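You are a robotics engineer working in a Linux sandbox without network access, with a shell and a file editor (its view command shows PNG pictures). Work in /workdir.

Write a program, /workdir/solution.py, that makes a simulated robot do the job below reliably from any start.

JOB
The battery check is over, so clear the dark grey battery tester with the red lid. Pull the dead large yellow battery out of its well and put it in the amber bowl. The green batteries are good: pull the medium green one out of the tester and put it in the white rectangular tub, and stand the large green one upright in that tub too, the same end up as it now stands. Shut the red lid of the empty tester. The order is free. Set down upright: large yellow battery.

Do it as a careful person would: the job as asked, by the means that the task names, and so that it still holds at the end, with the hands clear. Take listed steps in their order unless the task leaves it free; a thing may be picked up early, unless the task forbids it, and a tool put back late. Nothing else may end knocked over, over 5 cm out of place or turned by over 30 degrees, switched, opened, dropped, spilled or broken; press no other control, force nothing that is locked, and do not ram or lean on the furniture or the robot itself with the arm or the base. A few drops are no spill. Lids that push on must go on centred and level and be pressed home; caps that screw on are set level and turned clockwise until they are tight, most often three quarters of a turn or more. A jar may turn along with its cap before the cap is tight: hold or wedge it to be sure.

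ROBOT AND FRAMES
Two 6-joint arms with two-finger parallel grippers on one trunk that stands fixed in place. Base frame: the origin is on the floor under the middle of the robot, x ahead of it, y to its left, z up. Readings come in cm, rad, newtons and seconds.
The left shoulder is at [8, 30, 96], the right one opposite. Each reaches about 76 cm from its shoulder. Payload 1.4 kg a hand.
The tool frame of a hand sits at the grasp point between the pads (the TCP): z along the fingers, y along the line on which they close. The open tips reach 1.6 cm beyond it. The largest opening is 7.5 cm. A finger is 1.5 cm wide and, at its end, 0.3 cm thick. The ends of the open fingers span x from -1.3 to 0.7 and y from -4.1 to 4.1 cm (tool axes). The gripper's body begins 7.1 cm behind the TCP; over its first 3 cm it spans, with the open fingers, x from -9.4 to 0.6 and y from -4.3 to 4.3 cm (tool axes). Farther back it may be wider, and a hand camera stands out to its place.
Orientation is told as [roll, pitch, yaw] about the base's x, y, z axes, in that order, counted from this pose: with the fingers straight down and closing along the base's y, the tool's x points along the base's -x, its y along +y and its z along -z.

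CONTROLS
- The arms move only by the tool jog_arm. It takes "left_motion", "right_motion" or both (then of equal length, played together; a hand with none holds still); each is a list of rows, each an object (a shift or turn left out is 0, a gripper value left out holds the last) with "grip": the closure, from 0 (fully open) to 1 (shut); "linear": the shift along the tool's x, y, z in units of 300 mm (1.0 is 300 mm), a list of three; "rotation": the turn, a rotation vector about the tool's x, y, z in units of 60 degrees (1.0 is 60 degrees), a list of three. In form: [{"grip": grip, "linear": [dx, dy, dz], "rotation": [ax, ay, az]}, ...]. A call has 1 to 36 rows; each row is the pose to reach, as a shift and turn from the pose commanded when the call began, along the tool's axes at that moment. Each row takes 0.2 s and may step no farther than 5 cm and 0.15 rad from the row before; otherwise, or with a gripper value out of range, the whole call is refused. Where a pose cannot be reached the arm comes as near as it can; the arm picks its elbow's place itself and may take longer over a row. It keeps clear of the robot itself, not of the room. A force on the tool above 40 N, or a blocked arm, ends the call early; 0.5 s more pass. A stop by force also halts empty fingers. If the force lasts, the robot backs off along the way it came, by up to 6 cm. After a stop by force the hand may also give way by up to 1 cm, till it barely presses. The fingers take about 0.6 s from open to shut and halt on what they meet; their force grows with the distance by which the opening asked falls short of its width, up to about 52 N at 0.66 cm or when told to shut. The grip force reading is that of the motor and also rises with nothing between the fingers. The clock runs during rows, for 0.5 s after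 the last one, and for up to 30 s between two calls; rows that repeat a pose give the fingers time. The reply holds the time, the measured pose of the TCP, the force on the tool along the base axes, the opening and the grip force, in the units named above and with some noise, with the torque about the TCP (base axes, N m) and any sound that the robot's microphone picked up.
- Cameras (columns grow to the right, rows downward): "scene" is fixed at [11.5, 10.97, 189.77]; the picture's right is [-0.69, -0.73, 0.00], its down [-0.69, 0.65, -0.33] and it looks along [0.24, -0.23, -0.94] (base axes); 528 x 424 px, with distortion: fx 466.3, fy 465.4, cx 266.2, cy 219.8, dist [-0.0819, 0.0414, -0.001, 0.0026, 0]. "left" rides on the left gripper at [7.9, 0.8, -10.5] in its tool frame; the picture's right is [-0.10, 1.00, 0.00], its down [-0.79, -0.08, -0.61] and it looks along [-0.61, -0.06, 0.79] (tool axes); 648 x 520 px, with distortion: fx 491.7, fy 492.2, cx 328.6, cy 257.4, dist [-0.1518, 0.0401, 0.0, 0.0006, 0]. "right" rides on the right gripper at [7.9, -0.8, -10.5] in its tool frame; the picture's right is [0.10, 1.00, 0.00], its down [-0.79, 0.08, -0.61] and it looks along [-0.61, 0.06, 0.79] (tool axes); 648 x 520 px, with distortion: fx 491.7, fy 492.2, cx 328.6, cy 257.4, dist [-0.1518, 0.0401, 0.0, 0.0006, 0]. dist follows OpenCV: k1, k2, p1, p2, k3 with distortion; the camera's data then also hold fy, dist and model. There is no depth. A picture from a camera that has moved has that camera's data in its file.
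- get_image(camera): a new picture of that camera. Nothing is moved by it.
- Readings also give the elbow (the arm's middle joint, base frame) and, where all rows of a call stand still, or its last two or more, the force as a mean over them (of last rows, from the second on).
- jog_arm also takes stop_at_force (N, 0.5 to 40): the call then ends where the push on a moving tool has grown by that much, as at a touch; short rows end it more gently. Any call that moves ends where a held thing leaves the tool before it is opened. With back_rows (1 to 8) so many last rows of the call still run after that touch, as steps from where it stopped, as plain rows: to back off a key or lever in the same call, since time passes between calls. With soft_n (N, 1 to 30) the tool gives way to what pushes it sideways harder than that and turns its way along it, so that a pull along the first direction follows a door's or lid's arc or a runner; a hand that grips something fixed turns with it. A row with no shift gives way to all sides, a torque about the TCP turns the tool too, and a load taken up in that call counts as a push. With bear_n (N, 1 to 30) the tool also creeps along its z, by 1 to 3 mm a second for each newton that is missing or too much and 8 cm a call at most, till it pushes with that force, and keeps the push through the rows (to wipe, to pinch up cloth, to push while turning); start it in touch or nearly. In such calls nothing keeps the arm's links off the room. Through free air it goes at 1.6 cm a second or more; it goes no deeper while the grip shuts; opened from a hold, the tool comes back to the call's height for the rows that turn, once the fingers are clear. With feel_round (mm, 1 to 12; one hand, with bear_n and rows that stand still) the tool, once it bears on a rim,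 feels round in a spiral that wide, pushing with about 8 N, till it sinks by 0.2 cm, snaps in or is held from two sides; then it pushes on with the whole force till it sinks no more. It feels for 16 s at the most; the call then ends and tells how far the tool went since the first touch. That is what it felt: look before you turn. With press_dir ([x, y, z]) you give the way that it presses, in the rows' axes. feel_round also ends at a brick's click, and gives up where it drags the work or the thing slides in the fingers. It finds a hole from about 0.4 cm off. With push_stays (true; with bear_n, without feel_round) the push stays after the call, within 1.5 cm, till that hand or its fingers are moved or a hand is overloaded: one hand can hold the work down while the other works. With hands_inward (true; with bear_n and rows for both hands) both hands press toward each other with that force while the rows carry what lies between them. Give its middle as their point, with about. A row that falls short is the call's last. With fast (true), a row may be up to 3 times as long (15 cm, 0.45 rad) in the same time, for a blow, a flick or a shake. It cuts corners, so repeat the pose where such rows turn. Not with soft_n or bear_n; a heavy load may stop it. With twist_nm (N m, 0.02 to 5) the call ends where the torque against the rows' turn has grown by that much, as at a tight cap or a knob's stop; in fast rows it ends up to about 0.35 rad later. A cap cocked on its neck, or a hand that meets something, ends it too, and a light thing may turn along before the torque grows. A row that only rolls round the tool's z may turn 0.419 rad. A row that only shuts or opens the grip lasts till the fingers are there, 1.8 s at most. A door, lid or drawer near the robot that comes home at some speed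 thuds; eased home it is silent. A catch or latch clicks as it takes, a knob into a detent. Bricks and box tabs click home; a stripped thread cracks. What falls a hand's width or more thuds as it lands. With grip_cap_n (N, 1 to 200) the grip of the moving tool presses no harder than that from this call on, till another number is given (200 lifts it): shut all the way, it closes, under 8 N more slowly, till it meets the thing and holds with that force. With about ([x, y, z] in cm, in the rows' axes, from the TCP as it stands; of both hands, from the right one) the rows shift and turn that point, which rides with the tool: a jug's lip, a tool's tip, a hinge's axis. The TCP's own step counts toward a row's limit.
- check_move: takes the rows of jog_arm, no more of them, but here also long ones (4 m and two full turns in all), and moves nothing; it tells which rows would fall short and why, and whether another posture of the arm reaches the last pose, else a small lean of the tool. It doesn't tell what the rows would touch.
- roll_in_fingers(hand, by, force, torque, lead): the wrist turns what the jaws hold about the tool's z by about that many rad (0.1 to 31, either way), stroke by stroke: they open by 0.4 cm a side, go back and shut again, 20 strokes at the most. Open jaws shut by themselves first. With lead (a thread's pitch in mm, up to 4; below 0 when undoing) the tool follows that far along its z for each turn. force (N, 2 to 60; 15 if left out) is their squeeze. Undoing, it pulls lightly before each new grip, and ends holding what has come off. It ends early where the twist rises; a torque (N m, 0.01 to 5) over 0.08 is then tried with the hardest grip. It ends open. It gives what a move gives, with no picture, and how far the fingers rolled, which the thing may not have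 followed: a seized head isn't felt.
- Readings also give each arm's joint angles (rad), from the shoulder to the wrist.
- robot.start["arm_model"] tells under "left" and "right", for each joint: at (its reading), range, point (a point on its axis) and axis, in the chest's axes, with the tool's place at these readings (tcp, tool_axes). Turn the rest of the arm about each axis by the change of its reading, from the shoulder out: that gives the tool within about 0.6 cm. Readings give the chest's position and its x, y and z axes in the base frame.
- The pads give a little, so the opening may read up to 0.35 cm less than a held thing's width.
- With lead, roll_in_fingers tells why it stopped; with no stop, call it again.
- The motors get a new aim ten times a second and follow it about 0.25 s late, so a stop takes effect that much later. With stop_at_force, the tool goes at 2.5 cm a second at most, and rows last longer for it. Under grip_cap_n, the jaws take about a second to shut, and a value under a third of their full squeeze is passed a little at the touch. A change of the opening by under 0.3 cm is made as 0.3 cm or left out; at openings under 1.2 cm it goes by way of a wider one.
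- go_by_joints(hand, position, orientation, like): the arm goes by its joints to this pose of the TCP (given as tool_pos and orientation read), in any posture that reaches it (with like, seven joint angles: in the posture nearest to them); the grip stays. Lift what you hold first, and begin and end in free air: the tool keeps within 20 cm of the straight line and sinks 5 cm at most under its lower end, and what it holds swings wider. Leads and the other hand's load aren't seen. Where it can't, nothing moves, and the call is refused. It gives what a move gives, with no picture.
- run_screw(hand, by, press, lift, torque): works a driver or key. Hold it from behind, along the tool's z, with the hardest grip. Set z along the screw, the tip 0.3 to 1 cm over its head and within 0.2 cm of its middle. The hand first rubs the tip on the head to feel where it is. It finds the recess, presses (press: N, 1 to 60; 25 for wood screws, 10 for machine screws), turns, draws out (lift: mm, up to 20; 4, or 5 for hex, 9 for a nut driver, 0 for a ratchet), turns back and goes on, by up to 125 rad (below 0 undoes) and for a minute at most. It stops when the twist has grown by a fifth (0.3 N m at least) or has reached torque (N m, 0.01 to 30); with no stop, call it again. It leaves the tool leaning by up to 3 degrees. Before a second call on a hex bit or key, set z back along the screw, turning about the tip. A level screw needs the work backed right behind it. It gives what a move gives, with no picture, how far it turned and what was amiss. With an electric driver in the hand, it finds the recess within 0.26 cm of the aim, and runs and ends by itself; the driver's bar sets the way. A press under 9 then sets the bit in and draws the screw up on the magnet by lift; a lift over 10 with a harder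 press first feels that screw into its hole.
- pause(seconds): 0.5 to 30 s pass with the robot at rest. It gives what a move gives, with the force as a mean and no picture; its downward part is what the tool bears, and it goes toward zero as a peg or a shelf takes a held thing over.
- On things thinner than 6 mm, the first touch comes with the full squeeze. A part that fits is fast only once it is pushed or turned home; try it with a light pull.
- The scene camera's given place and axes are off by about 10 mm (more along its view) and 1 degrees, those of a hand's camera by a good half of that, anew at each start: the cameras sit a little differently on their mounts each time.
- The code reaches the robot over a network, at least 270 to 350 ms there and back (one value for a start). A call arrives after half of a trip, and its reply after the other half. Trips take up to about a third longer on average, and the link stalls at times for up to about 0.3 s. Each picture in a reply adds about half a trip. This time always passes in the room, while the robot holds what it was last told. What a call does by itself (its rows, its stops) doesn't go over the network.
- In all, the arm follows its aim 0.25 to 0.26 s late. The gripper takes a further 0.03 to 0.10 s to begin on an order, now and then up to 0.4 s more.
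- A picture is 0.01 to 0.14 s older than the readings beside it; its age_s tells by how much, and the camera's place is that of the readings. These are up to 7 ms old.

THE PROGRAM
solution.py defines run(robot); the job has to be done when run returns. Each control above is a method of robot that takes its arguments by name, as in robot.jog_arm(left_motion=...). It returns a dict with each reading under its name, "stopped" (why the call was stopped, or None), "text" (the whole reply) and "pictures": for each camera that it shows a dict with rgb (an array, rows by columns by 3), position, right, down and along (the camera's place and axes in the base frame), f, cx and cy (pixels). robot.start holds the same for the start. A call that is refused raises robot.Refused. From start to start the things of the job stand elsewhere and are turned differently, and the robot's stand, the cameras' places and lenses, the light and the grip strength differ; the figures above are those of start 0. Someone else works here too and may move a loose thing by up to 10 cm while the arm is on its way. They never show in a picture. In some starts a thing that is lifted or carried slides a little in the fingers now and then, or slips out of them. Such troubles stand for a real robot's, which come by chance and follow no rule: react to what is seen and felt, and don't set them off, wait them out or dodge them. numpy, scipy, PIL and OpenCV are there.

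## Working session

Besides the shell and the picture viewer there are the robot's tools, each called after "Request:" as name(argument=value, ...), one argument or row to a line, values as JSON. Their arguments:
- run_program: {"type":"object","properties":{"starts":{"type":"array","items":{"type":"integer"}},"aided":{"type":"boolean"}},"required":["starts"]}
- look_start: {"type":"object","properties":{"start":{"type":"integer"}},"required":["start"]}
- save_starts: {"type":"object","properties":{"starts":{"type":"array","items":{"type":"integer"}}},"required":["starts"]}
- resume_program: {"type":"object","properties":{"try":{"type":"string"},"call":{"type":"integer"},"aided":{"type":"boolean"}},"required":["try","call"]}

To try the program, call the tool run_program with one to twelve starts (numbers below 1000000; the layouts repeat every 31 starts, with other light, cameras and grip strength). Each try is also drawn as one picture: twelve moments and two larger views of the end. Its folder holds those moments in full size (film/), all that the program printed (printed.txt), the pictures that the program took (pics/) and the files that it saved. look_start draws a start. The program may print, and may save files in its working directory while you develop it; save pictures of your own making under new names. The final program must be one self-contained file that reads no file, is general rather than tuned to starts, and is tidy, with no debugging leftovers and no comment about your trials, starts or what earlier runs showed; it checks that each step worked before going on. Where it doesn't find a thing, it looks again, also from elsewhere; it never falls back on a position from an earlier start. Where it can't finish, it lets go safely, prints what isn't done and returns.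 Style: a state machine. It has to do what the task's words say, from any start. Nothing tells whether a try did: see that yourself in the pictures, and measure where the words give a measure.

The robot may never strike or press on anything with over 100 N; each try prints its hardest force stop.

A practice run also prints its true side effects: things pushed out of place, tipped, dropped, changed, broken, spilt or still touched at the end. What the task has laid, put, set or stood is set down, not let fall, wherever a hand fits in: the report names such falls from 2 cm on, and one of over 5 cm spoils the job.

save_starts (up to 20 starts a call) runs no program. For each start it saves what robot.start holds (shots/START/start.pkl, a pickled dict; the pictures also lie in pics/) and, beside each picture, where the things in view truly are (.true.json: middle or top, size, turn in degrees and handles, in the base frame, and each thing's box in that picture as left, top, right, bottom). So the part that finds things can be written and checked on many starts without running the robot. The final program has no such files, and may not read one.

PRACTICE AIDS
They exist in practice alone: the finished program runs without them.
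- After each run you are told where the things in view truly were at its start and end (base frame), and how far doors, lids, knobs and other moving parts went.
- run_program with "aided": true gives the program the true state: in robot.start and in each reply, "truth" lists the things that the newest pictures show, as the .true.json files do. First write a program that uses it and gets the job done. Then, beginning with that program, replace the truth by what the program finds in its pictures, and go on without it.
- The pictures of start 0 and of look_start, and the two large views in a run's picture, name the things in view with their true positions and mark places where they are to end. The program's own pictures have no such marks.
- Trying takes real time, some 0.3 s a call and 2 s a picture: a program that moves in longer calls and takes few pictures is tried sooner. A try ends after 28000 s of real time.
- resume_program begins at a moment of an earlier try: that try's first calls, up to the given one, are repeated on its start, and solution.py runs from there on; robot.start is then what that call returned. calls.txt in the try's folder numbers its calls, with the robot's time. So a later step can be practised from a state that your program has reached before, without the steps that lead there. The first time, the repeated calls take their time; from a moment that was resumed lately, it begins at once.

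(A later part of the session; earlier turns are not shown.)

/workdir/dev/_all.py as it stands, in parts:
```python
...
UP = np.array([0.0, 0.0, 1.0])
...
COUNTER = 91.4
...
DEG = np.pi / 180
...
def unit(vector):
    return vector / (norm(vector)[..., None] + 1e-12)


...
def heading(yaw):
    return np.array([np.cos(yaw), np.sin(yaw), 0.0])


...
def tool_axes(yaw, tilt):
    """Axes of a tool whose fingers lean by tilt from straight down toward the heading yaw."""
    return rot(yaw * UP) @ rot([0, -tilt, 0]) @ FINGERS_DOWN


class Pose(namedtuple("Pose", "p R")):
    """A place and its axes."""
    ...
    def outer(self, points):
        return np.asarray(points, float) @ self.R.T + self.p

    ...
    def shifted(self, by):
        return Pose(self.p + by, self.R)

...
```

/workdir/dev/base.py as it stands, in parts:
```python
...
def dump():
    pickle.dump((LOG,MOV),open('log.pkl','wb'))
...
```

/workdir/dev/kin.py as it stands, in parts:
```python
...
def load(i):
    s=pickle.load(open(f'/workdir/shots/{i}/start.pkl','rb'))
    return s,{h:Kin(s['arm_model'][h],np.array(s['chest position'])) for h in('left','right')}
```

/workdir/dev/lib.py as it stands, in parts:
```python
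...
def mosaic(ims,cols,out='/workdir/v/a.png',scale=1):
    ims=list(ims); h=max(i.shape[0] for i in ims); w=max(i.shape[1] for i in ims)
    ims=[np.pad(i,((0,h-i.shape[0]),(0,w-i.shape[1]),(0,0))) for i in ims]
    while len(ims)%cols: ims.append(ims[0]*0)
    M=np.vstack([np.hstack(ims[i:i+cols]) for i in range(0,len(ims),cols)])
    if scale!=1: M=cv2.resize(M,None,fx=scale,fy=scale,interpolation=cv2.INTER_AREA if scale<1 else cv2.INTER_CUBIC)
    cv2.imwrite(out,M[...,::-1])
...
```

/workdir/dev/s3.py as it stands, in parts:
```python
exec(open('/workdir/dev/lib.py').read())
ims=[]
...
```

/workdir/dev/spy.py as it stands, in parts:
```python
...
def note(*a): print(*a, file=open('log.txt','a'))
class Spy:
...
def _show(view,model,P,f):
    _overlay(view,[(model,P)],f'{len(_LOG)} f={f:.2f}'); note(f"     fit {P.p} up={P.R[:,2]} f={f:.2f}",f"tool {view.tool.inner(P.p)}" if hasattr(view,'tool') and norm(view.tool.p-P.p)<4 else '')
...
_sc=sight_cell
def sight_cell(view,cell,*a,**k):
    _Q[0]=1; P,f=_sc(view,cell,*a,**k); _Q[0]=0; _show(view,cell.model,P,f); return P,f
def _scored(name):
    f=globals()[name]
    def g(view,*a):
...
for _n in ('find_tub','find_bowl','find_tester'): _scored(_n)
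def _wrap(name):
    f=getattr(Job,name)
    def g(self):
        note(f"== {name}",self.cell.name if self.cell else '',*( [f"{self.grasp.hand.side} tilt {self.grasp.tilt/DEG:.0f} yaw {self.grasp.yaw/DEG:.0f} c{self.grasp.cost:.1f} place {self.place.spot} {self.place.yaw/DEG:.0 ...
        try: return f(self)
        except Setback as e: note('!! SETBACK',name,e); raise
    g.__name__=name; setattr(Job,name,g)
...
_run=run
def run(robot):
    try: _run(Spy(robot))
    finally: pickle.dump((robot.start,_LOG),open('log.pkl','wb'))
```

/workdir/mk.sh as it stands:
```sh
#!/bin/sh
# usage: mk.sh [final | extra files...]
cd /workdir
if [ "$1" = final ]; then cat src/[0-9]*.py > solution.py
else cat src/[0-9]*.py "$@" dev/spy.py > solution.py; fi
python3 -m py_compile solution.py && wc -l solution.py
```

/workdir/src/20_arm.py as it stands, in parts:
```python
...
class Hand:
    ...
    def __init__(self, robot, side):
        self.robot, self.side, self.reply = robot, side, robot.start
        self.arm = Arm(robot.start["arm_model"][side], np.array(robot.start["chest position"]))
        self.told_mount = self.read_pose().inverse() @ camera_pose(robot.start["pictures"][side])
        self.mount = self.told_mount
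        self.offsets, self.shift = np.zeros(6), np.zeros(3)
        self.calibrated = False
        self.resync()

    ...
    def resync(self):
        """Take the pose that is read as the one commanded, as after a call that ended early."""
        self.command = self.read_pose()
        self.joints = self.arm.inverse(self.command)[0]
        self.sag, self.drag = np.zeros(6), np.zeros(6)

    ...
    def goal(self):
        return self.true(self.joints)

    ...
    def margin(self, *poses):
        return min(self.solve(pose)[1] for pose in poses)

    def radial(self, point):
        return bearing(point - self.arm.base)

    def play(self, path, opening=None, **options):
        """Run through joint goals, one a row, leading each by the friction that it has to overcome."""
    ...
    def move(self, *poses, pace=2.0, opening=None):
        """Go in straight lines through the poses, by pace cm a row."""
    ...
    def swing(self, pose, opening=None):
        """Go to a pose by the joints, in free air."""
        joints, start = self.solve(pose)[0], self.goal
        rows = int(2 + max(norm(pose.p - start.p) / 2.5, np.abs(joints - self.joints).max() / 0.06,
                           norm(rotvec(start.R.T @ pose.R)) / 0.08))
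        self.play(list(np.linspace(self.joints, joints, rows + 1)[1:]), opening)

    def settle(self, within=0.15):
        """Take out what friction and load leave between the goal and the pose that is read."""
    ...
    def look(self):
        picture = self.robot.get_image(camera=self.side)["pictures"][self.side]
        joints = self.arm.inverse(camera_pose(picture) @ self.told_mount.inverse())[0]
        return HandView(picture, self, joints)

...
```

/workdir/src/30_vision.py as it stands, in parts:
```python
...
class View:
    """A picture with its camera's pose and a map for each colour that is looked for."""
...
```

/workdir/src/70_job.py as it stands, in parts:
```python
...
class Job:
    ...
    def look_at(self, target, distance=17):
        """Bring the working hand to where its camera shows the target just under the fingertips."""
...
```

View /workdir/v/a.png

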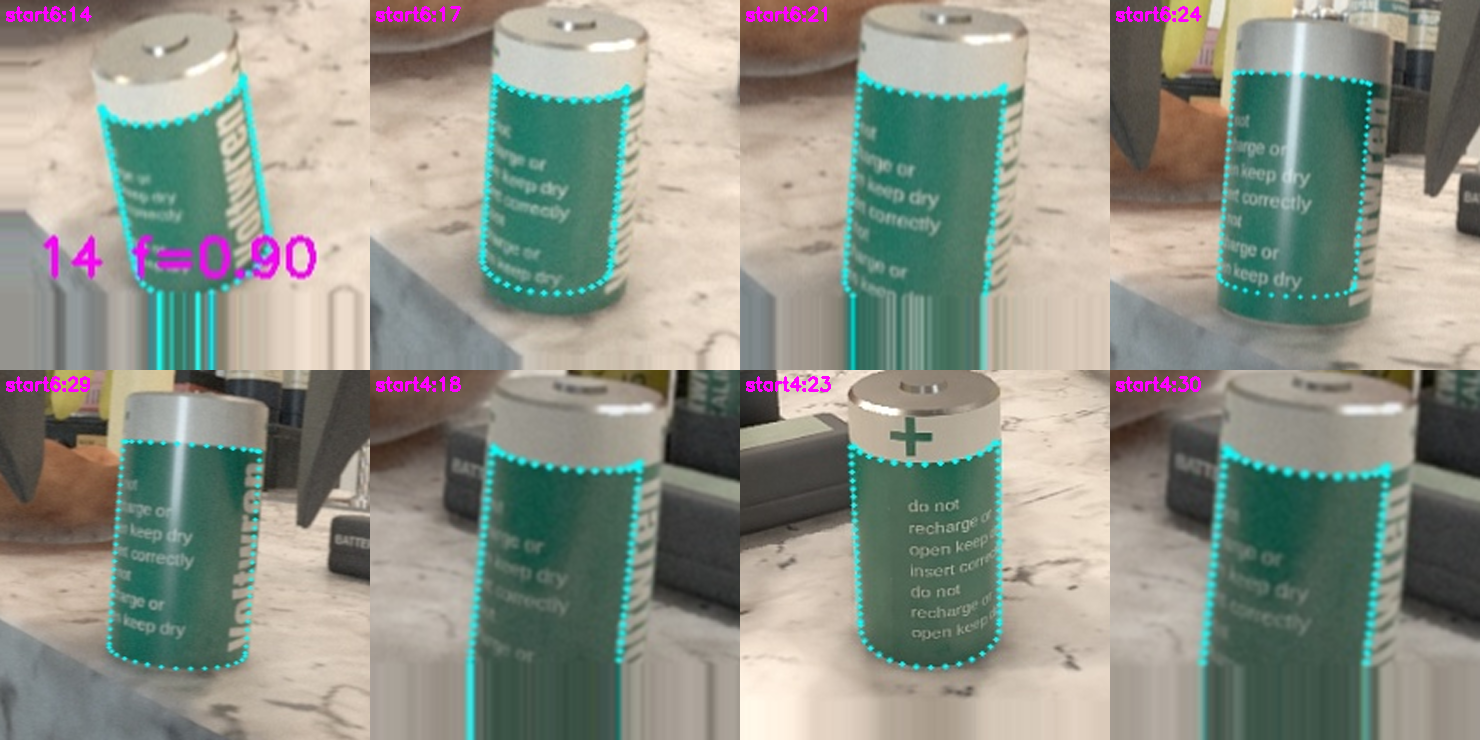

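```bash
cd /workdir && cat > dev/pics.py <<'E'
import sys,pickle,cv2,numpy as np
exec(open('/workdir/dev/lib.py').read())
ims=[]; cache={}
cols=int(sys.argv[1])
for a in sys.argv[2:]:
    d,ns=a.split(':')
    S,L=pickle.load(open(f'/workdir/runs/{d}/log.pkl','rb'))
    for n in ns.split(','):
        lo,hi=int(n.split('-')[0]),int(n.split('-')[-1])
        for i in range(lo,min(hi,len(L))+1):
            name,kw,rep=L[i-1]
            if name!='get_image': continue
            im=rep['pictures'][kw['camera']]['rgb']
            if kw['camera']!='scene': im=im[::-1,::-1]
            im=np.ascontiguousarray(im); cv2.putText(im,f'{d[4:]}:{i}',(5,25),0,0.8,(255,0,255),2); ims.append(im)
mosaic(ims,cols,scale=min(1,1560/(648*cols)))
E
grep "pic " runs/014_start6/log.txt | sed -n 12,24p | cut -c1-60 | tr '\n' ' '; python3 dev/pics.py 3 014_start6:43-54 014_start2:128-140 014_start1:118
```

```text
[41] pic right large[48.7, 14.5, 96.9] [43] pic right large[47.9, 17.3, 93.1]t90 [46] pic right  [48] pic scene  [50] pic left  [52] pic left  [55] pic right  [58] pic left  [61] pic right  [64] pic left  [65] pic left  [68] pic left  [70] pic scene  
```

View /workdir/v/a.png

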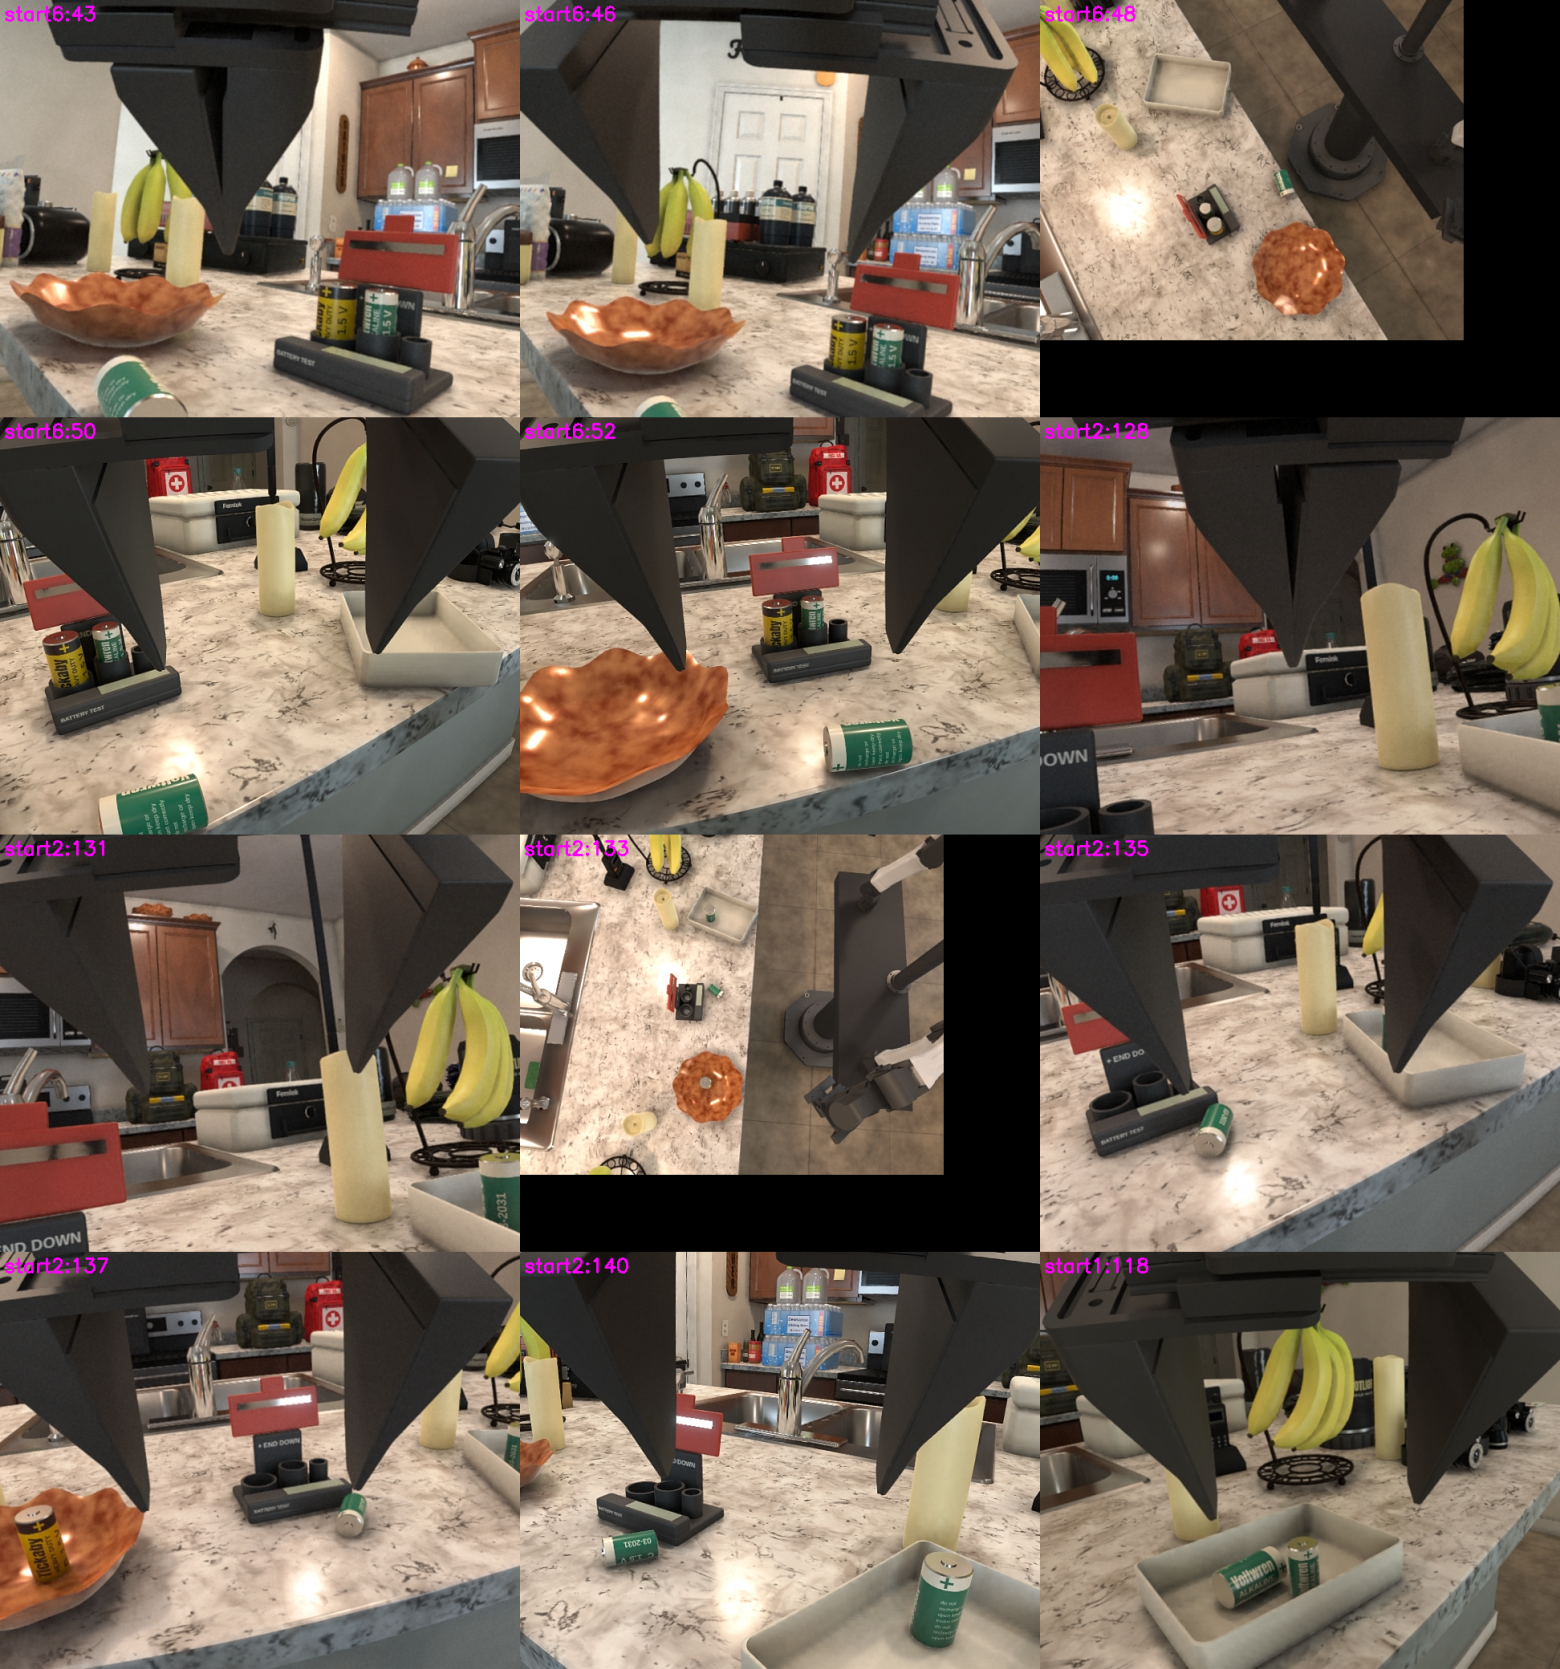

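```bash
cd /workdir && python3 - <<'E'
p='/workdir/dev/spy.py'; s=open(p).read()
s=s.replace('''def _wrap(name):
    f=getattr(Job,name)
    def g(self):
''','''import io
_SNAP=[]; _SIGHTS=[]
class _P(pickle.Pickler):
    def persistent_id(s,o):
        if isinstance(o,Spy): return 'ROBOT'
        if isinstance(o,type) and globals().get(o.__name__) is o and o.__name__ not in('Rotation',): return o.__name__
        if isinstance(o,np.ndarray) and o.size>100000 and o.dtype!=np.uint8 and s.lean: return 'BIG'
        if isinstance(o,dict) and 'arm_model' in o and s.lean: return 'BIG'
def _dumps(o,lean=True):
    b=io.BytesIO(); p=_P(b); p.lean=lean; p.dump(o); return b.getvalue()
def _loads(b,robot=None):
    u=pickle.Unpickler(io.BytesIO(b)); u.persistent_load=lambda k: robot if k=='ROBOT' else None if k=='BIG' else globals()[k]
    return u.load()
def _snap(job):
    c=job.scene.counter; job.scene.counter=None
    b=_dumps(job); job.scene.counter=c; return b
def restore(run_dir,call,robot,state=None):
    """the job as it was at the last state boundary at or before that call"""
    n,name,b=[x for x in pickle.load(open(f'/workdir/runs/{run_dir}/snap.pkl','rb')) if x[0]<=call and state in(None,x[1])][-1]
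    job=_loads(b,robot); S,L=pickle.load(open(f'/workdir/runs/{run_dir}/log.pkl','rb'))
    for h in job.hands:
        h.reply=robot.start
        if n!=call: h.resync()
    pics=[e[2] for e in L[:n] if e[0]=='get_image' and e[1]['camera']=='scene']
    if pics: job.scene.counter=View(pics[0]['pictures']['scene'])
    return job,name
def _wrap(name):
    f=getattr(Job,name)
    def g(self):
        _SNAP.append((len(_LOG),name,_snap(self)))
''')
s=s.replace('''    _Q[0]=1; P,f=_sc(view,cell,*a,**k); _Q[0]=0; _show(view,cell.model,P,f); return P,f''','''    _Q[0]=1; P,f=_sc(view,cell,*a,**k); _Q[0]=0; _show(view,cell.model,P,f)
    if hasattr(view,'tool'): _SIGHTS.append(_dumps(dict(n=len(_LOG),camera=view.camera,tool=view.tool,width=view.width,side=view.hand.side,screens=view.screens,cell=cell.name,args=a,pose=P,found=f)))
    return P,f''')
s=s.replace('''    finally: pickle.dump((robot.start,_LOG),open('log.pkl','wb'))''','''    finally: _save(robot)
def _save(robot):
    pickle.dump((robot.start,_LOG),open('log.pkl','wb')); pickle.dump(_SNAP,open('snap.pkl','wb')); pickle.dump(_SIGHTS,open('sights.pkl','wb'))''')
open(p,'w').write(s)
E
cat > dev/replay.py <<'E'
# offline replay of a logged run with unchanged code: makes snap.pkl and sights.pkl
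exec(open('/workdir/dev/lib.py').read()); exec(open('/workdir/dev/spy.py').read())
d='/workdir/runs/'+sys.argv[1]; S,L=pickle.load(open(d+'/log.pkl','rb')); L=L[:int(sys.argv[2])]
class End(Exception): pass
class R:
    start=S; i=0
    class Refused(Exception): pass
    def __getattr__(s,name):
        def call(**kw):
            if s.i>=len(L) or L[s.i][0]!=name: raise End
            s.i+=1; return L[s.i-1][2]
        return call
os.makedirs('/tmp/rp'+sys.argv[1],exist_ok=True); os.chdir('/tmp/rp'+sys.argv[1]); _overlay=lambda *a:0
try: _run(Spy(R()))
except End: pass
pickle.dump(_SNAP,open(d+'/snap.pkl','wb')); pickle.dump(_SIGHTS,open(d+'/sights.pkl','wb')); print(d,len(_LOG),len(_SNAP),len(_SIGHTS))
E
(for s in 1 2 3; do python3 dev/replay.py 014_start$s 260 | tail -1; done) & (python3 dev/replay.py 014_start4 80 | tail -1; python3 dev/replay.py 014_start5 112 | tail -1;  python3 dev/replay.py 014_start6 70 | tail -1); wait; ls -la runs/014_start6/*.pkl; head -50 runs/014_start6/calls.txt | tail -8
```

```text
/workdir/runs/014_start1 120 31 14
/workdir/runs/014_start4 80 27 19
/workdir/runs/014_start5 112 29 12
/workdir/runs/014_start2 171 35 18
/workdir/runs/014_start6 70 21 11
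/workdir/runs/014_start3 254 53 29
-rw-r--r-- 1 agent agent 32252515 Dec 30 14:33 runs/014_start6/log.pkl
-rw-r--r-- 1 agent agent    43665 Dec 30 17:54 runs/014_start6/sights.pkl
-rw-r--r-- 1 agent agent   282464 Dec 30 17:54 runs/014_start6/snap.pkl
43 69.2 s get_image
44 70.8 s jog_arm
45 72.0 s jog_arm
46 72.4 s get_image
47 78.1 s jog_arm
48 78.5 s get_image
49 85.0 s jog_arm
50 85.2 s get_image
```

```bash
cd /workdir && cat > dev/e10.py <<'E'
def along(axis):
    x=unit(np.cross(axis,UP)); return np.c_[x,np.cross(axis,x),axis]
def tr(job,side):
    v=job.hands[0 if side=='left' else 1].look(); return v
def run(robot):
    job,_=restore('014_start6',47,robot); H=job.hands[0]; job.hand=H; cell=job.cells[0]; job.cell=cell
    P=Pose(np.array([47.05,16.0,COUNTER+1.62]),along(heading(78*DEG)))
    def grip(P,yaw,tilt,off):
        z=tool_axes(yaw,tilt)[:,2]; y=unit(np.cross(z,P.R[:,2])); y=y*np.sign(y@tool_axes(yaw,tilt)[:,1])
        return Pose(P.outer([0,0,off])-0.8*z,np.c_[np.cross(y,z),y,z])
    best=[]
    for d in range(-90,91,10):
        for t in range(0,50,5):
            yaw=H.radial(P.p)+d*DEG; G=grip(P,yaw,t*DEG,2.0); m=H.margin(G,G.shifted(7*UP),G.shifted(-5*G.R[:,2]))
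            if m>1: best.append((abs(G.R[2,1])+abs(d)/1000,d,t))
    best.sort(); note(best[:5]); _,d,t=best[0]; yaw=H.radial(P.p)+d*DEG; t*=DEG
    v=job.look_at(P.p,11); P,f=sight_cell(v,cell,P,[1.5,1.5,.5],[.02,.02,.2])
    G=grip(P,yaw,t,2.0); H.swing(G.shifted(7*UP),5.5); H.move(G.shifted(-4.5*G.R[:,2])); H.settle()
    P,f=sight_cell(H.look(),cell,P,[1,1,.5],[.02,.02,.2]); G=grip(P,yaw,t,2.0)
    H.move(G.shifted(-4*G.R[:,2])); H.settle(); H.move(G,pace=.5); H.settle(.2); H.look()
    H.play([H.joints]*3,0,grip_cap_n=6); H.look()
    H.move(H.goal.shifted(2*UP),pace=.5); H.look()
    H.move(H.goal.shifted(3.5*UP),pace=.5); H.look()
    for cap in (4,3,2,1.5,1):
        H.play([H.joints]*8,0,grip_cap_n=cap); note('cap',cap); H.look()
E
./mk.sh dev/e10.py
```

```text
1442 solution.py
```

Request:
resume_program(
  try="014_start6",
  call=47,
  aided=true,
)

```text
start 6: the program ran to its end; ended at 122 s after 27 calls; force stops 0; side effects: d cell1 tipped; d cell1 is still touched; picture: runs/015_start6/film.png
truly, at the start (base frame, cm): large battery middle [67.0, 18.4, 95.6], turned -90.0 degrees; amber bowl middle [55.7, 35.9, 93.6], turned 161.0 degrees; medium battery middle [67.0, 14.2, 96.2], turned -90.0 degrees; battery tub middle [55.5, -17.0, 93.4], turned -39.0 degrees; large battery middle [48.6, 14.5, 94.4], turned 44.0 degrees; battery tester lid middle [70.4, 15.0, 101.3], turned to 100.0 degrees (shut 0.0, open 100.0); headlamp head middle [61.0, -53.9, 95.0], turned to 0.0 degrees (shut 0.0, open 60.0); headlamp middle [65.4, -54.4, 95.8], turned -96.0 degrees; battery tester middle [66.2, 15.0, 95.0], turned -90.0 degrees; led candle middle [75.6, -12.7, 99.3], turned 60.0 degrees; headlamp band middle [69.0,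 -60.7, 93.1], its own corners [[63.3, -58.0, 91.5], [64.1, -50.4, 91.5], [64.1, -50.4, 94.7], [63.3, -58.0, 94.7]], 18% lying open; bunch of bananas middle [77.8, -37.6, 107.7], turned -90.0 degrees; banana stand middle [80.2, -35.8, 106.5], turned -90.0 degrees; led candle middle [74.4, -53.5, 100.6], turned 110.0 degrees
truly, at the end (base frame, cm): large battery middle [67.0, 18.4, 95.6], turned -90.0 degrees; amber bowl middle [55.7, 35.9, 93.6], turned 161.0 degrees; medium battery middle [67.0, 14.2, 96.2], turned -90.0 degrees; battery tub middle [55.5, -17.0, 93.4], turned -39.0 degrees; large battery middle [47.3, 17.5, 98.1], turned -3.0 degrees; battery tester lid middle [70.4, 15.0, 101.3], turned to 100.0 degrees (shut 0.0, open 100.0); battery tester middle [66.2, 15.0, 95.0], turned -90.0 degrees; headlamp switch middle [61.7, -54.0, 98.2], slid to -0.0 (shut 0.0, open 0.2); headlamp head middle [61.0, -53.9, 95.0], turned to 0.0 degrees (shut 0.0, open 60.0); led candle middle [75.6, -12.7, 99.3], turned 60.0 degrees; headlamp middle [65.4, -54.4, 95.8], turned -96.0 degrees
truly, parts that move: battery tester lid turns from 0 (shut) to 100 (open) degrees: 100 at the start, 100 to 100 on the way, 100 at the end; headlamp head turns from 0 (shut) to 60 (open) degrees: 0 at the start, 0 to 0 on the way, 0 at the end; headlamp switch slides from 0 (shut) to 2 (open) mm: -0 at the start, -0 to -0 on the way, -0 at the end
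```

```bash
cd /workdir && cut -c1-220 runs/015_start6/log.txt; python3 dev/pics.py 3 015_start6:1-17,27
```

```text
[(np.float64(0.17244762484520842), 0, 10), (np.float64(0.1764087181048199), -10, 10), (np.float64(0.18339278720462765), 10, 10), (np.float64(0.1892230354970991), 20, 10), (np.float64(0.22027017689959097), -40, 15)]
[1] l t=82 n=16 read=[ 38.13  20.93 106.95] F=[-4.   2.6 -4. ] w=7.52 gf=0.0  
[2] pic left bowl[55.7, 35.9, 93.6] large[47.9, 17.3, 93.1]t90 large[67.0, 18.4, 95.6] lid[70.4, 15.0, 101.3]a100.0 medium[67.0, 14.2, 96.2] tester[66.2, 15.0, 95.0] tub[55.5, -17.0, 93.4]
     fit [47.31 15.76 92.5 ] up=[ 0.22  0.98 -0.02] f=0.98 
[3] l t=89 n=25 read=[ 49.08  19.39 100.43] F=[-7.4  2.8 -4.2] w=5.52 gf=0.0  
[4] l t=90 n=2 read=[48.47 19.56 97.75] F=[ 7.5 -2.8  3.5] w=5.52 gf=0.2  
[5] l t=91 n=1 read=[48.36 19.47 97.9 ] F=[ 1.1  0.3 -0.6] w=5.52 gf=0.1  
[6] l t=92 n=1 read=[48.3  19.45 98.15] F=[ 4.7 -1.5  1.6] w=5.52 gf=0.1  
[7] l t=93 n=1 read=[48.28 19.4  98.11] F=[ 5.1 -1.9  1.8] w=5.52 gf=0.1  
[8] pic left 
     fit [46.35 15.97 92.32] up=[ 0.21  0.98 -0.01] f=0.90 
[9] l t=95 n=1 read=[47.4  19.59 97.37] F=[10.7 -2.9  3.3] w=5.52 gf=0.1  
[10] l t=97 n=8 read=[47.92 19.41 93.52] F=[ 1.7 -0.2  1.4] w=5.52 gf=0.0  
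[11] pic left 
[12] l t=101 n=3 read=[47.99 19.34 93.39] F=[ 1.1 -0.6  2.8] w=3.28 gf=6.2  
[13] pic left large[47.7, 17.3, 93.0]t90
[14] l t=103 n=5 read=[47.74 19.44 95.2 ] F=[-5.7  1.9 -2.7] w=3.24 gf=4.1  
[15] pic left large[47.5, 17.4, 94.6]t85
[16] l t=106 n=8 read=[47.55 19.53 98.6 ] F=[-7.6  1.6 -4.9] w=3.24 gf=3.8  
[17] pic left large[47.3, 17.5, 98.1]t85
[18] l t=109 n=8 read=[47.56 19.52 98.62] F=[-5.7  1.4 -3.1] w=3.24 gf=4.5  
cap 4
[19] pic left 
[20] l t=112 n=8 read=[47.57 19.52 98.62] F=[-5.   0.7 -3.3] w=3.24 gf=4.3  
cap 3
[21] pic left 
[22] l t=115 n=8 read=[47.58 19.51 98.63] F=[-4.   2.1 -2.5] w=3.24 gf=4.4  
cap 2
[23] pic left 
[24] l t=118 n=8 read=[47.59 19.51 98.63] F=[-4.9  1.5 -3.9] w=3.24 gf=4.3  
cap 1.5
[25] pic left 
[26] l t=121 n=8 read=[47.6  19.5  98.64] F=[-4.8  2.9 -2.9] w=3.24 gf=4.6  
cap 1
[27] pic left 
```

View /workdir/v/a.png

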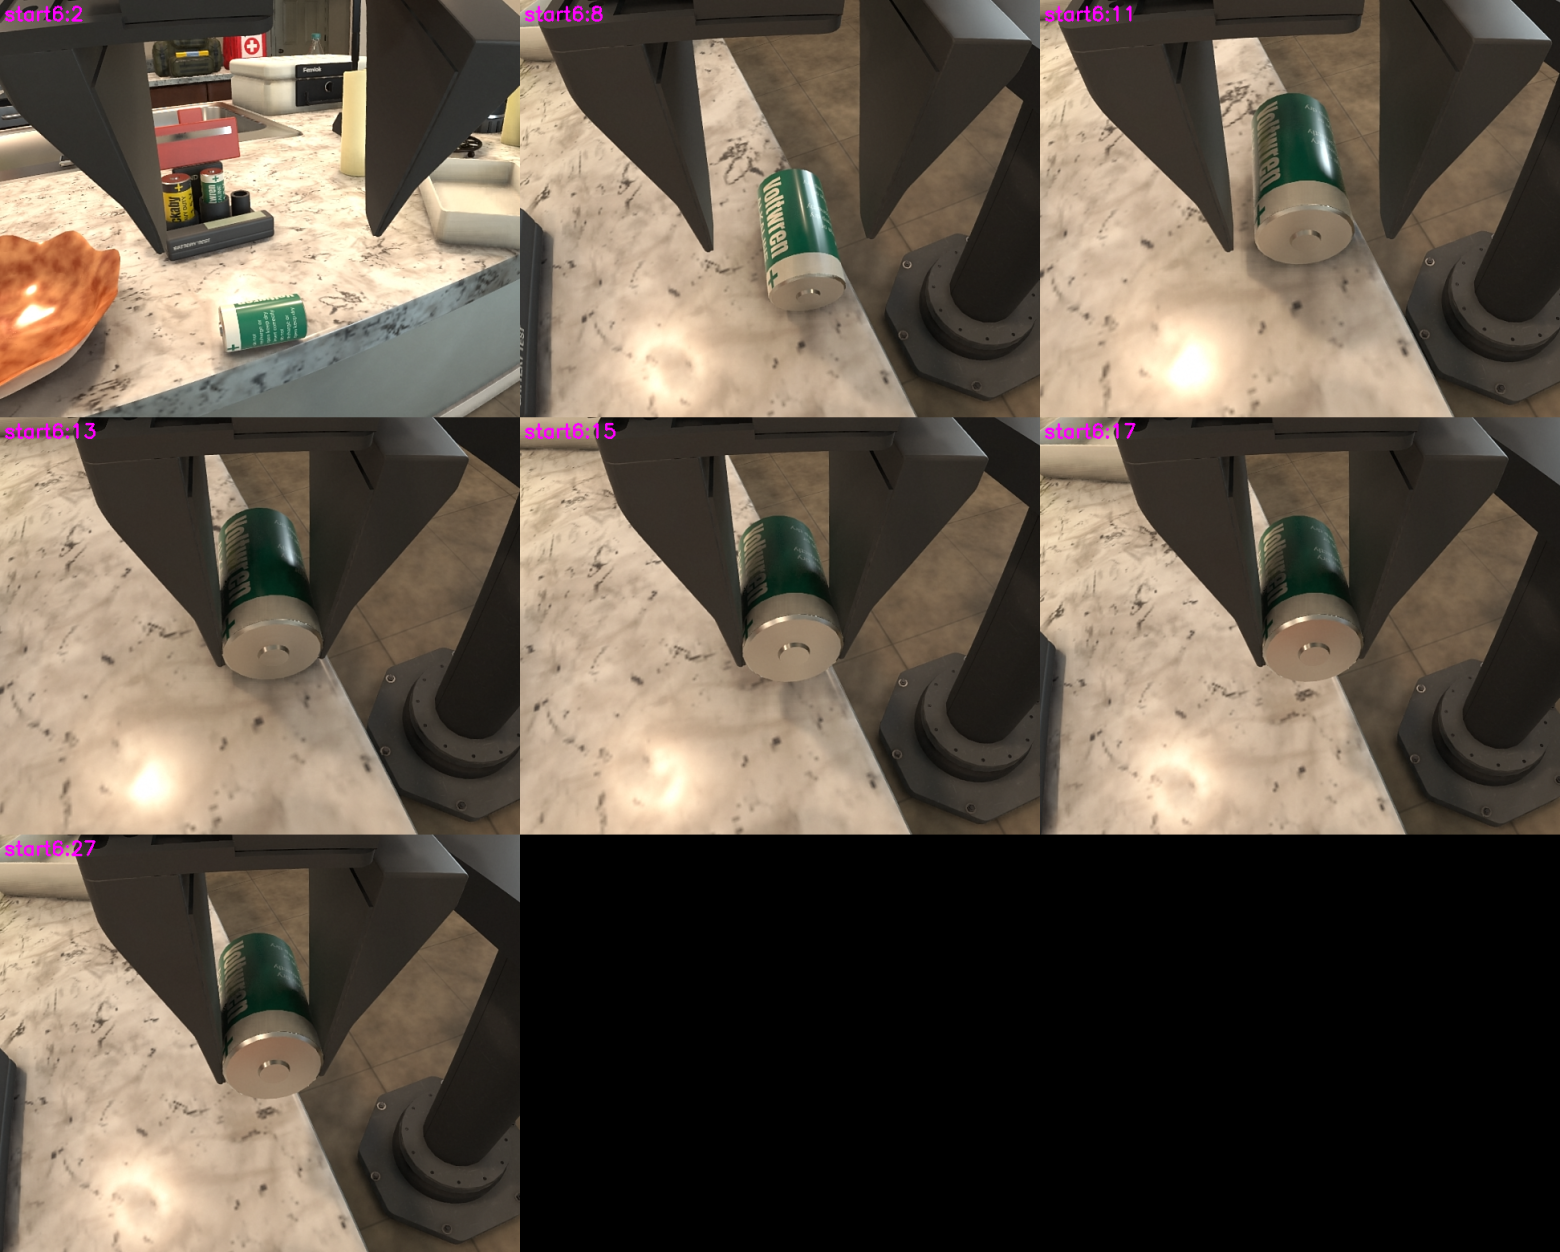

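```bash
cd /workdir && cat > dev/e11.py <<'E'
def along(axis):
    x=unit(np.cross(axis,UP)); return np.c_[x,np.cross(axis,x),axis]
def run(robot):
    job,_=restore('014_start6',47,robot); H=job.hands[0]; job.hand=H; cell=job.cells[0]; job.cell=cell
    P=Pose(np.array([46.35,15.97,92.32]),along(heading(78*DEG)))
    yaw=H.radial(P.p); t=10*DEG
    def grip(P,yaw,tilt,off,back):
        z=tool_axes(yaw,tilt)[:,2]; y=unit(np.cross(z,P.R[:,2])); y=y*np.sign(y@tool_axes(yaw,tilt)[:,1])
        return Pose(P.outer([0,0,off])-back*z,np.c_[np.cross(y,z),y,z])
    for cap,off,back in ((2,2.0,0.9),(1,2.0,0.9),(2,2.7,0.9),(1,2.7,0.9)):
        note('TRIAL',cap,off,back)
        P,f=sight_cell(H.look(),cell,P,[1,1,.5],[.02,.02,.2]); G=grip(P,yaw,t,off,back)
        H.move(G,pace=.5); H.settle(.2)
        H.play([H.joints]*3,0,grip_cap_n=cap); H.look()
        H.move(H.goal.shifted(2*UP),pace=.5); H.look()
        H.move(H.goal.shifted(3.5*UP),pace=.5); v=H.look()
        T=[x for x in robot.truth if x['name']=='large battery' and x['centre'][0]<55][0]
        if T['tilt']<70: break
        H.move(G.shifted(-.2*UP),pace=.5); H.grip(5.5); H.move(G.shifted(-2*G.R[:,2]))
E
./mk.sh dev/e11.py; sed -n 55,60p runs/015_start6/calls.txt
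```

```text
1436 solution.py
55 93.5 s get_image
56 94.7 s jog_arm
57 97.2 s jog_arm
58 97.5 s get_image
59 100.7 s jog_arm
60 101.1 s get_image
```

Request:
resume_program(
  try="015_start6",
  call=57,
  aided=true,
)

```text
start 6: the program crashed; ended at 106 s after 2 calls; force stops 0; side effects: d cell1 tipped; d cell1 on the floor; d cell1 was dropped, not set down; picture: runs/016_start6/film.png
truly, at the start (base frame, cm): large battery middle [67.0, 18.4, 95.6], turned -90.0 degrees; amber bowl middle [55.7, 35.9, 93.6], turned 161.0 degrees; medium battery middle [67.0, 14.2, 96.2], turned -90.0 degrees; battery tub middle [55.5, -17.0, 93.4], turned -39.0 degrees; large battery middle [48.6, 14.5, 94.4], turned 44.0 degrees; battery tester lid middle [70.4, 15.0, 101.3], turned to 100.0 degrees (shut 0.0, open 100.0); headlamp head middle [61.0, -53.9, 95.0], turned to 0.0 degrees (shut 0.0, open 60.0); headlamp middle [65.4, -54.4, 95.8], turned -96.0 degrees; battery tester middle [66.2, 15.0, 95.0], turned -90.0 degrees; led candle middle [75.6, -12.7, 99.3], turned 60.0 degrees; headlamp band middle [69.0, -60.7, 93.1], its own corners [[63.3, -58.0, 91.5], [64.1, -50.4, 91.5], [64.1, -50.4, 94.7], [63.3, -58.0, 94.7]], 18% lying open; bunch of bananas middle [77.8, -37.6, 107.7], turned -90.0 degrees; banana stand middle [80.2, -35.8, 106.5], turned -90.0 degrees; led candle middle [74.4, -53.5, 100.6], turned 110.0 degrees
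truly, at the end (base frame, cm): large battery middle [67.0, 18.4, 95.6], turned -90.0 degrees; amber bowl middle [55.7, 35.9, 93.6], turned 161.0 degrees; medium battery middle [67.0, 14.2, 96.2], turned -90.0 degrees; battery tub middle [55.5, -17.0, 93.4], turned -39.0 degrees; large battery middle [53.3, -28.6, 1.7], turned -34.0 degrees; battery tester lid middle [70.4, 15.0, 101.3], turned to 100.0 degrees (shut 0.0, open 100.0); battery tester middle [66.2, 15.0, 95.0], turned -90.0 degrees; headlamp switch middle [61.7, -54.0, 98.2], slid to -0.0 (shut 0.0, open 0.2); headlamp head middle [61.0, -53.9, 95.0], turned to 0.0 degrees (shut 0.0, open 60.0); led candle middle [75.6, -12.7, 99.3], turned 60.0 degrees; headlamp middle [65.4, -54.4, 95.8], turned -96.0 degrees
truly, parts that move: battery tester lid turns from 0 (shut) to 100 (open) degrees: 100 at the start, 100 to 100 on the way, 100 at the end; headlamp head turns from 0 (shut) to 60 (open) degrees: 0 at the start, 0 to 0 on the way, 0 at the end; headlamp switch slides from 0 (shut) to 2 (open) mm: -0 at the start, -0 to -0 on the way, -0 at the end
Traceback (most recent call last):
  File "solution.py", line 1433, in run
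    try: _run(Spy(robot))
         ~~~~^^^^^^^^^^^^
  File "solution.py", line 1337, in run
    H.move(G,pace=.5); H.settle(.2)
    ~~~~~~^^^^^^^^^^^
  File "solution.py", line 245, in move
    self.play(path, opening)
    ~~~~~~~~~^^^^^^^^^^^^^^^
  File "solution.py", line 232, in play
    raise Setback(f"the {self.side} arm stopped: {self.reply['stopped'] or 'out of reach'}")
<run_path>.Setback: the left arm stopped: out of reach
```

```bash
cd /workdir && cut -c1-160 runs/016_start6/log.txt
```

```text
TRIAL 2 2.0 0.9
[1] pic left bowl[55.7, 35.9, 93.6] large[47.9, 17.3, 93.1]t90 large[67.0, 18.4, 95.6] lid[70.4, 15.0, 101.3]a100.0 medium[67.0, 14.2, 96.2] tester[66.2, 15.0, 
     fit [46.26 16.08 92.41] up=[0.21 0.98 0.  ] f=0.70 tool [-1.98  0.22  0.84]
[2] l t=105 n=36 read=[46.66 20.54 91.9 ] F=[5.2 0.8 8.5] w=5.56 gf=3.8  ['left hand out of reach, approached as far as the arm can: row 34 (row 34: joint 6 at 
```

```bash
cd /workdir && sed -i "s/job,_=restore('014_start6',47,robot); H=job.hands\[0\];/job,_=restore('014_start6',47,robot); H=job.hands[0]; H.resync();/" dev/e11.py && ./mk.sh dev/e11.py
```

```text
1436 solution.py
```

Request:
resume_program(
  try="015_start6",
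  call=57,
  aided=true,
)

```text
start 6: the program ran to its end; ended at 128 s after 21 calls; force stops 0; side effects: d cell1 is still touched; picture: runs/017_start6/film.png
truly, at the start (base frame, cm): large battery middle [67.0, 18.4, 95.6], turned -90.0 degrees; amber bowl middle [55.7, 35.9, 93.6], turned 161.0 degrees; medium battery middle [67.0, 14.2, 96.2], turned -90.0 degrees; battery tub middle [55.5, -17.0, 93.4], turned -39.0 degrees; large battery middle [48.6, 14.5, 94.4], turned 44.0 degrees; battery tester lid middle [70.4, 15.0, 101.3], turned to 100.0 degrees (shut 0.0, open 100.0); headlamp head middle [61.0, -53.9, 95.0], turned to 0.0 degrees (shut 0.0, open 60.0); headlamp middle [65.4, -54.4, 95.8], turned -96.0 degrees; battery tester middle [66.2, 15.0, 95.0], turned -90.0 degrees; led candle middle [75.6, -12.7, 99.3], turned 60.0 degrees; headlamp band middle [69.0, -60.7, 93.1], its own corners [[63.3, -58.0, 91.5], [64.1, -50.4, 91.5], [64.1, -50.4, 94.7], [63.3, -58.0, 94.7]], 18% lying open; bunch of bananas middle [77.8, -37.6, 107.7], turned -90.0 degrees; banana stand middle [80.2, -35.8, 106.5], turned -90.0 degrees; led candle middle [74.4, -53.5, 100.6], turned 110.0 degrees
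truly, at the end (base frame, cm): large battery middle [67.0, 18.4, 95.6], turned -90.0 degrees; amber bowl middle [55.7, 35.9, 93.6], turned 161.0 degrees; medium battery middle [67.0, 14.2, 96.2], turned -90.0 degrees; battery tub middle [55.5, -17.0, 93.4], turned -39.0 degrees; large battery middle [47.2, 19.5, 95.7], turned 25.0 degrees; battery tester lid middle [70.4, 15.0, 101.3], turned to 100.0 degrees (shut 0.0, open 100.0); battery tester middle [66.2, 15.0, 95.0], turned -90.0 degrees; headlamp switch middle [61.7, -54.0, 98.2], slid to -0.0 (shut 0.0, open 0.2); headlamp head middle [61.0, -53.9, 95.0], turned to 0.0 degrees (shut 0.0, open 60.0); led candle middle [75.6, -12.7, 99.3], turned 60.0 degrees; headlamp middle [65.4, -54.4, 95.8], turned -96.0 degrees
truly, parts that move: battery tester lid turns from 0 (shut) to 100 (open) degrees: 100 at the start, 100 to 100 on the way, 100 at the end; headlamp head turns from 0 (shut) to 60 (open) degrees: 0 at the start, 0 to 0 on the way, 0 at the end; headlamp switch slides from 0 (shut) to 2 (open) mm: -0 at the start, -0 to -0 on the way, -0 at the end
```

```bash
cd /workdir && cut -c1-130 runs/017_start6/log.txt
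```

```text
TRIAL 2 2.0 0.9
[1] pic left bowl[55.7, 35.9, 93.6] large[47.9, 17.3, 93.1]t90 large[67.0, 18.4, 95.6] lid[70.4, 15.0, 101.3]a100.0 medium[67.0, 1
     fit [46.27 16.1  92.42] up=[0.21 0.98 0.  ] f=0.71 tool [-1.96  0.23  0.82]
[2] l t=99 n=1 read=[47.97 19.42 93.51] F=[1.5 0.6 0.7] w=5.52 gf=0.0  
[3] l t=102 n=3 read=[48.05 19.45 93.54] F=[ 0.6 -0.5  0.3] w=3.28 gf=5.9  
[4] pic left large[47.7, 17.3, 93.0]t90
[5] l t=104 n=5 read=[47.55 19.63 94.86] F=[-7.3  3.  -5.4] w=3.24 gf=5.2  
[6] pic left large[47.3, 17.5, 94.4]t89
[7] l t=107 n=8 read=[47.7  19.58 98.11] F=[-5.4  2.3 -3.6] w=3.24 gf=5.3  
[8] pic left large[47.4, 17.3, 97.5]t88
[9] l t=111 n=12 read=[47.8  19.48 93.36] F=[ 4.7 -1.6  4.5] w=3.24 gf=4.6  
[10] l t=113 n=3 read=[47.78 19.49 93.38] F=[ 0.2 -0.3  0.2] w=5.52 gf=0.1  
[11] l t=115 n=2 read=[47.5  19.54 94.9 ] F=[ 0.9  0.3 -2.5] w=5.52 gf=0.0  
TRIAL 1 2.0 0.9
[12] pic left large[46.5, 17.5, 93.0]t89
     fit [44.94 16.3  92.47] up=[0.22 0.97 0.01] f=0.71 tool [-2.1  -0.88  1.98]
[13] l t=117 n=5 read=[46.51 19.74 93.14] F=[ 5.2 -1.2  1.3] w=5.52 gf=0.1  
[14] l t=118 n=1 read=[46.48 19.79 93.16] F=[-4.6  1.  -2.7] w=5.52 gf=0.1  
[15] l t=119 n=1 read=[46.53 19.68 93.61] F=[-0.4  0.1 -2.3] w=5.52 gf=0.1  
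[16] l t=123 n=3 read=[46.68 19.63 93.88] F=[ 1.7 -1.  -0.1] w=3.28 gf=5.3  
[17] pic left large[46.4, 17.5, 93.0]t90
[18] l t=125 n=5 read=[46.59 19.61 95.87] F=[-2.3  2.1 -3.6] w=3.24 gf=2.3  
[19] pic left large[46.5, 17.6, 94.1]t68
[20] l t=128 n=8 read=[46.48 19.5  99.53] F=[-6.8  3.5 -4.7] w=3.24 gf=2.2  
[21] pic left large[47.2, 19.5, 95.7]t9
```

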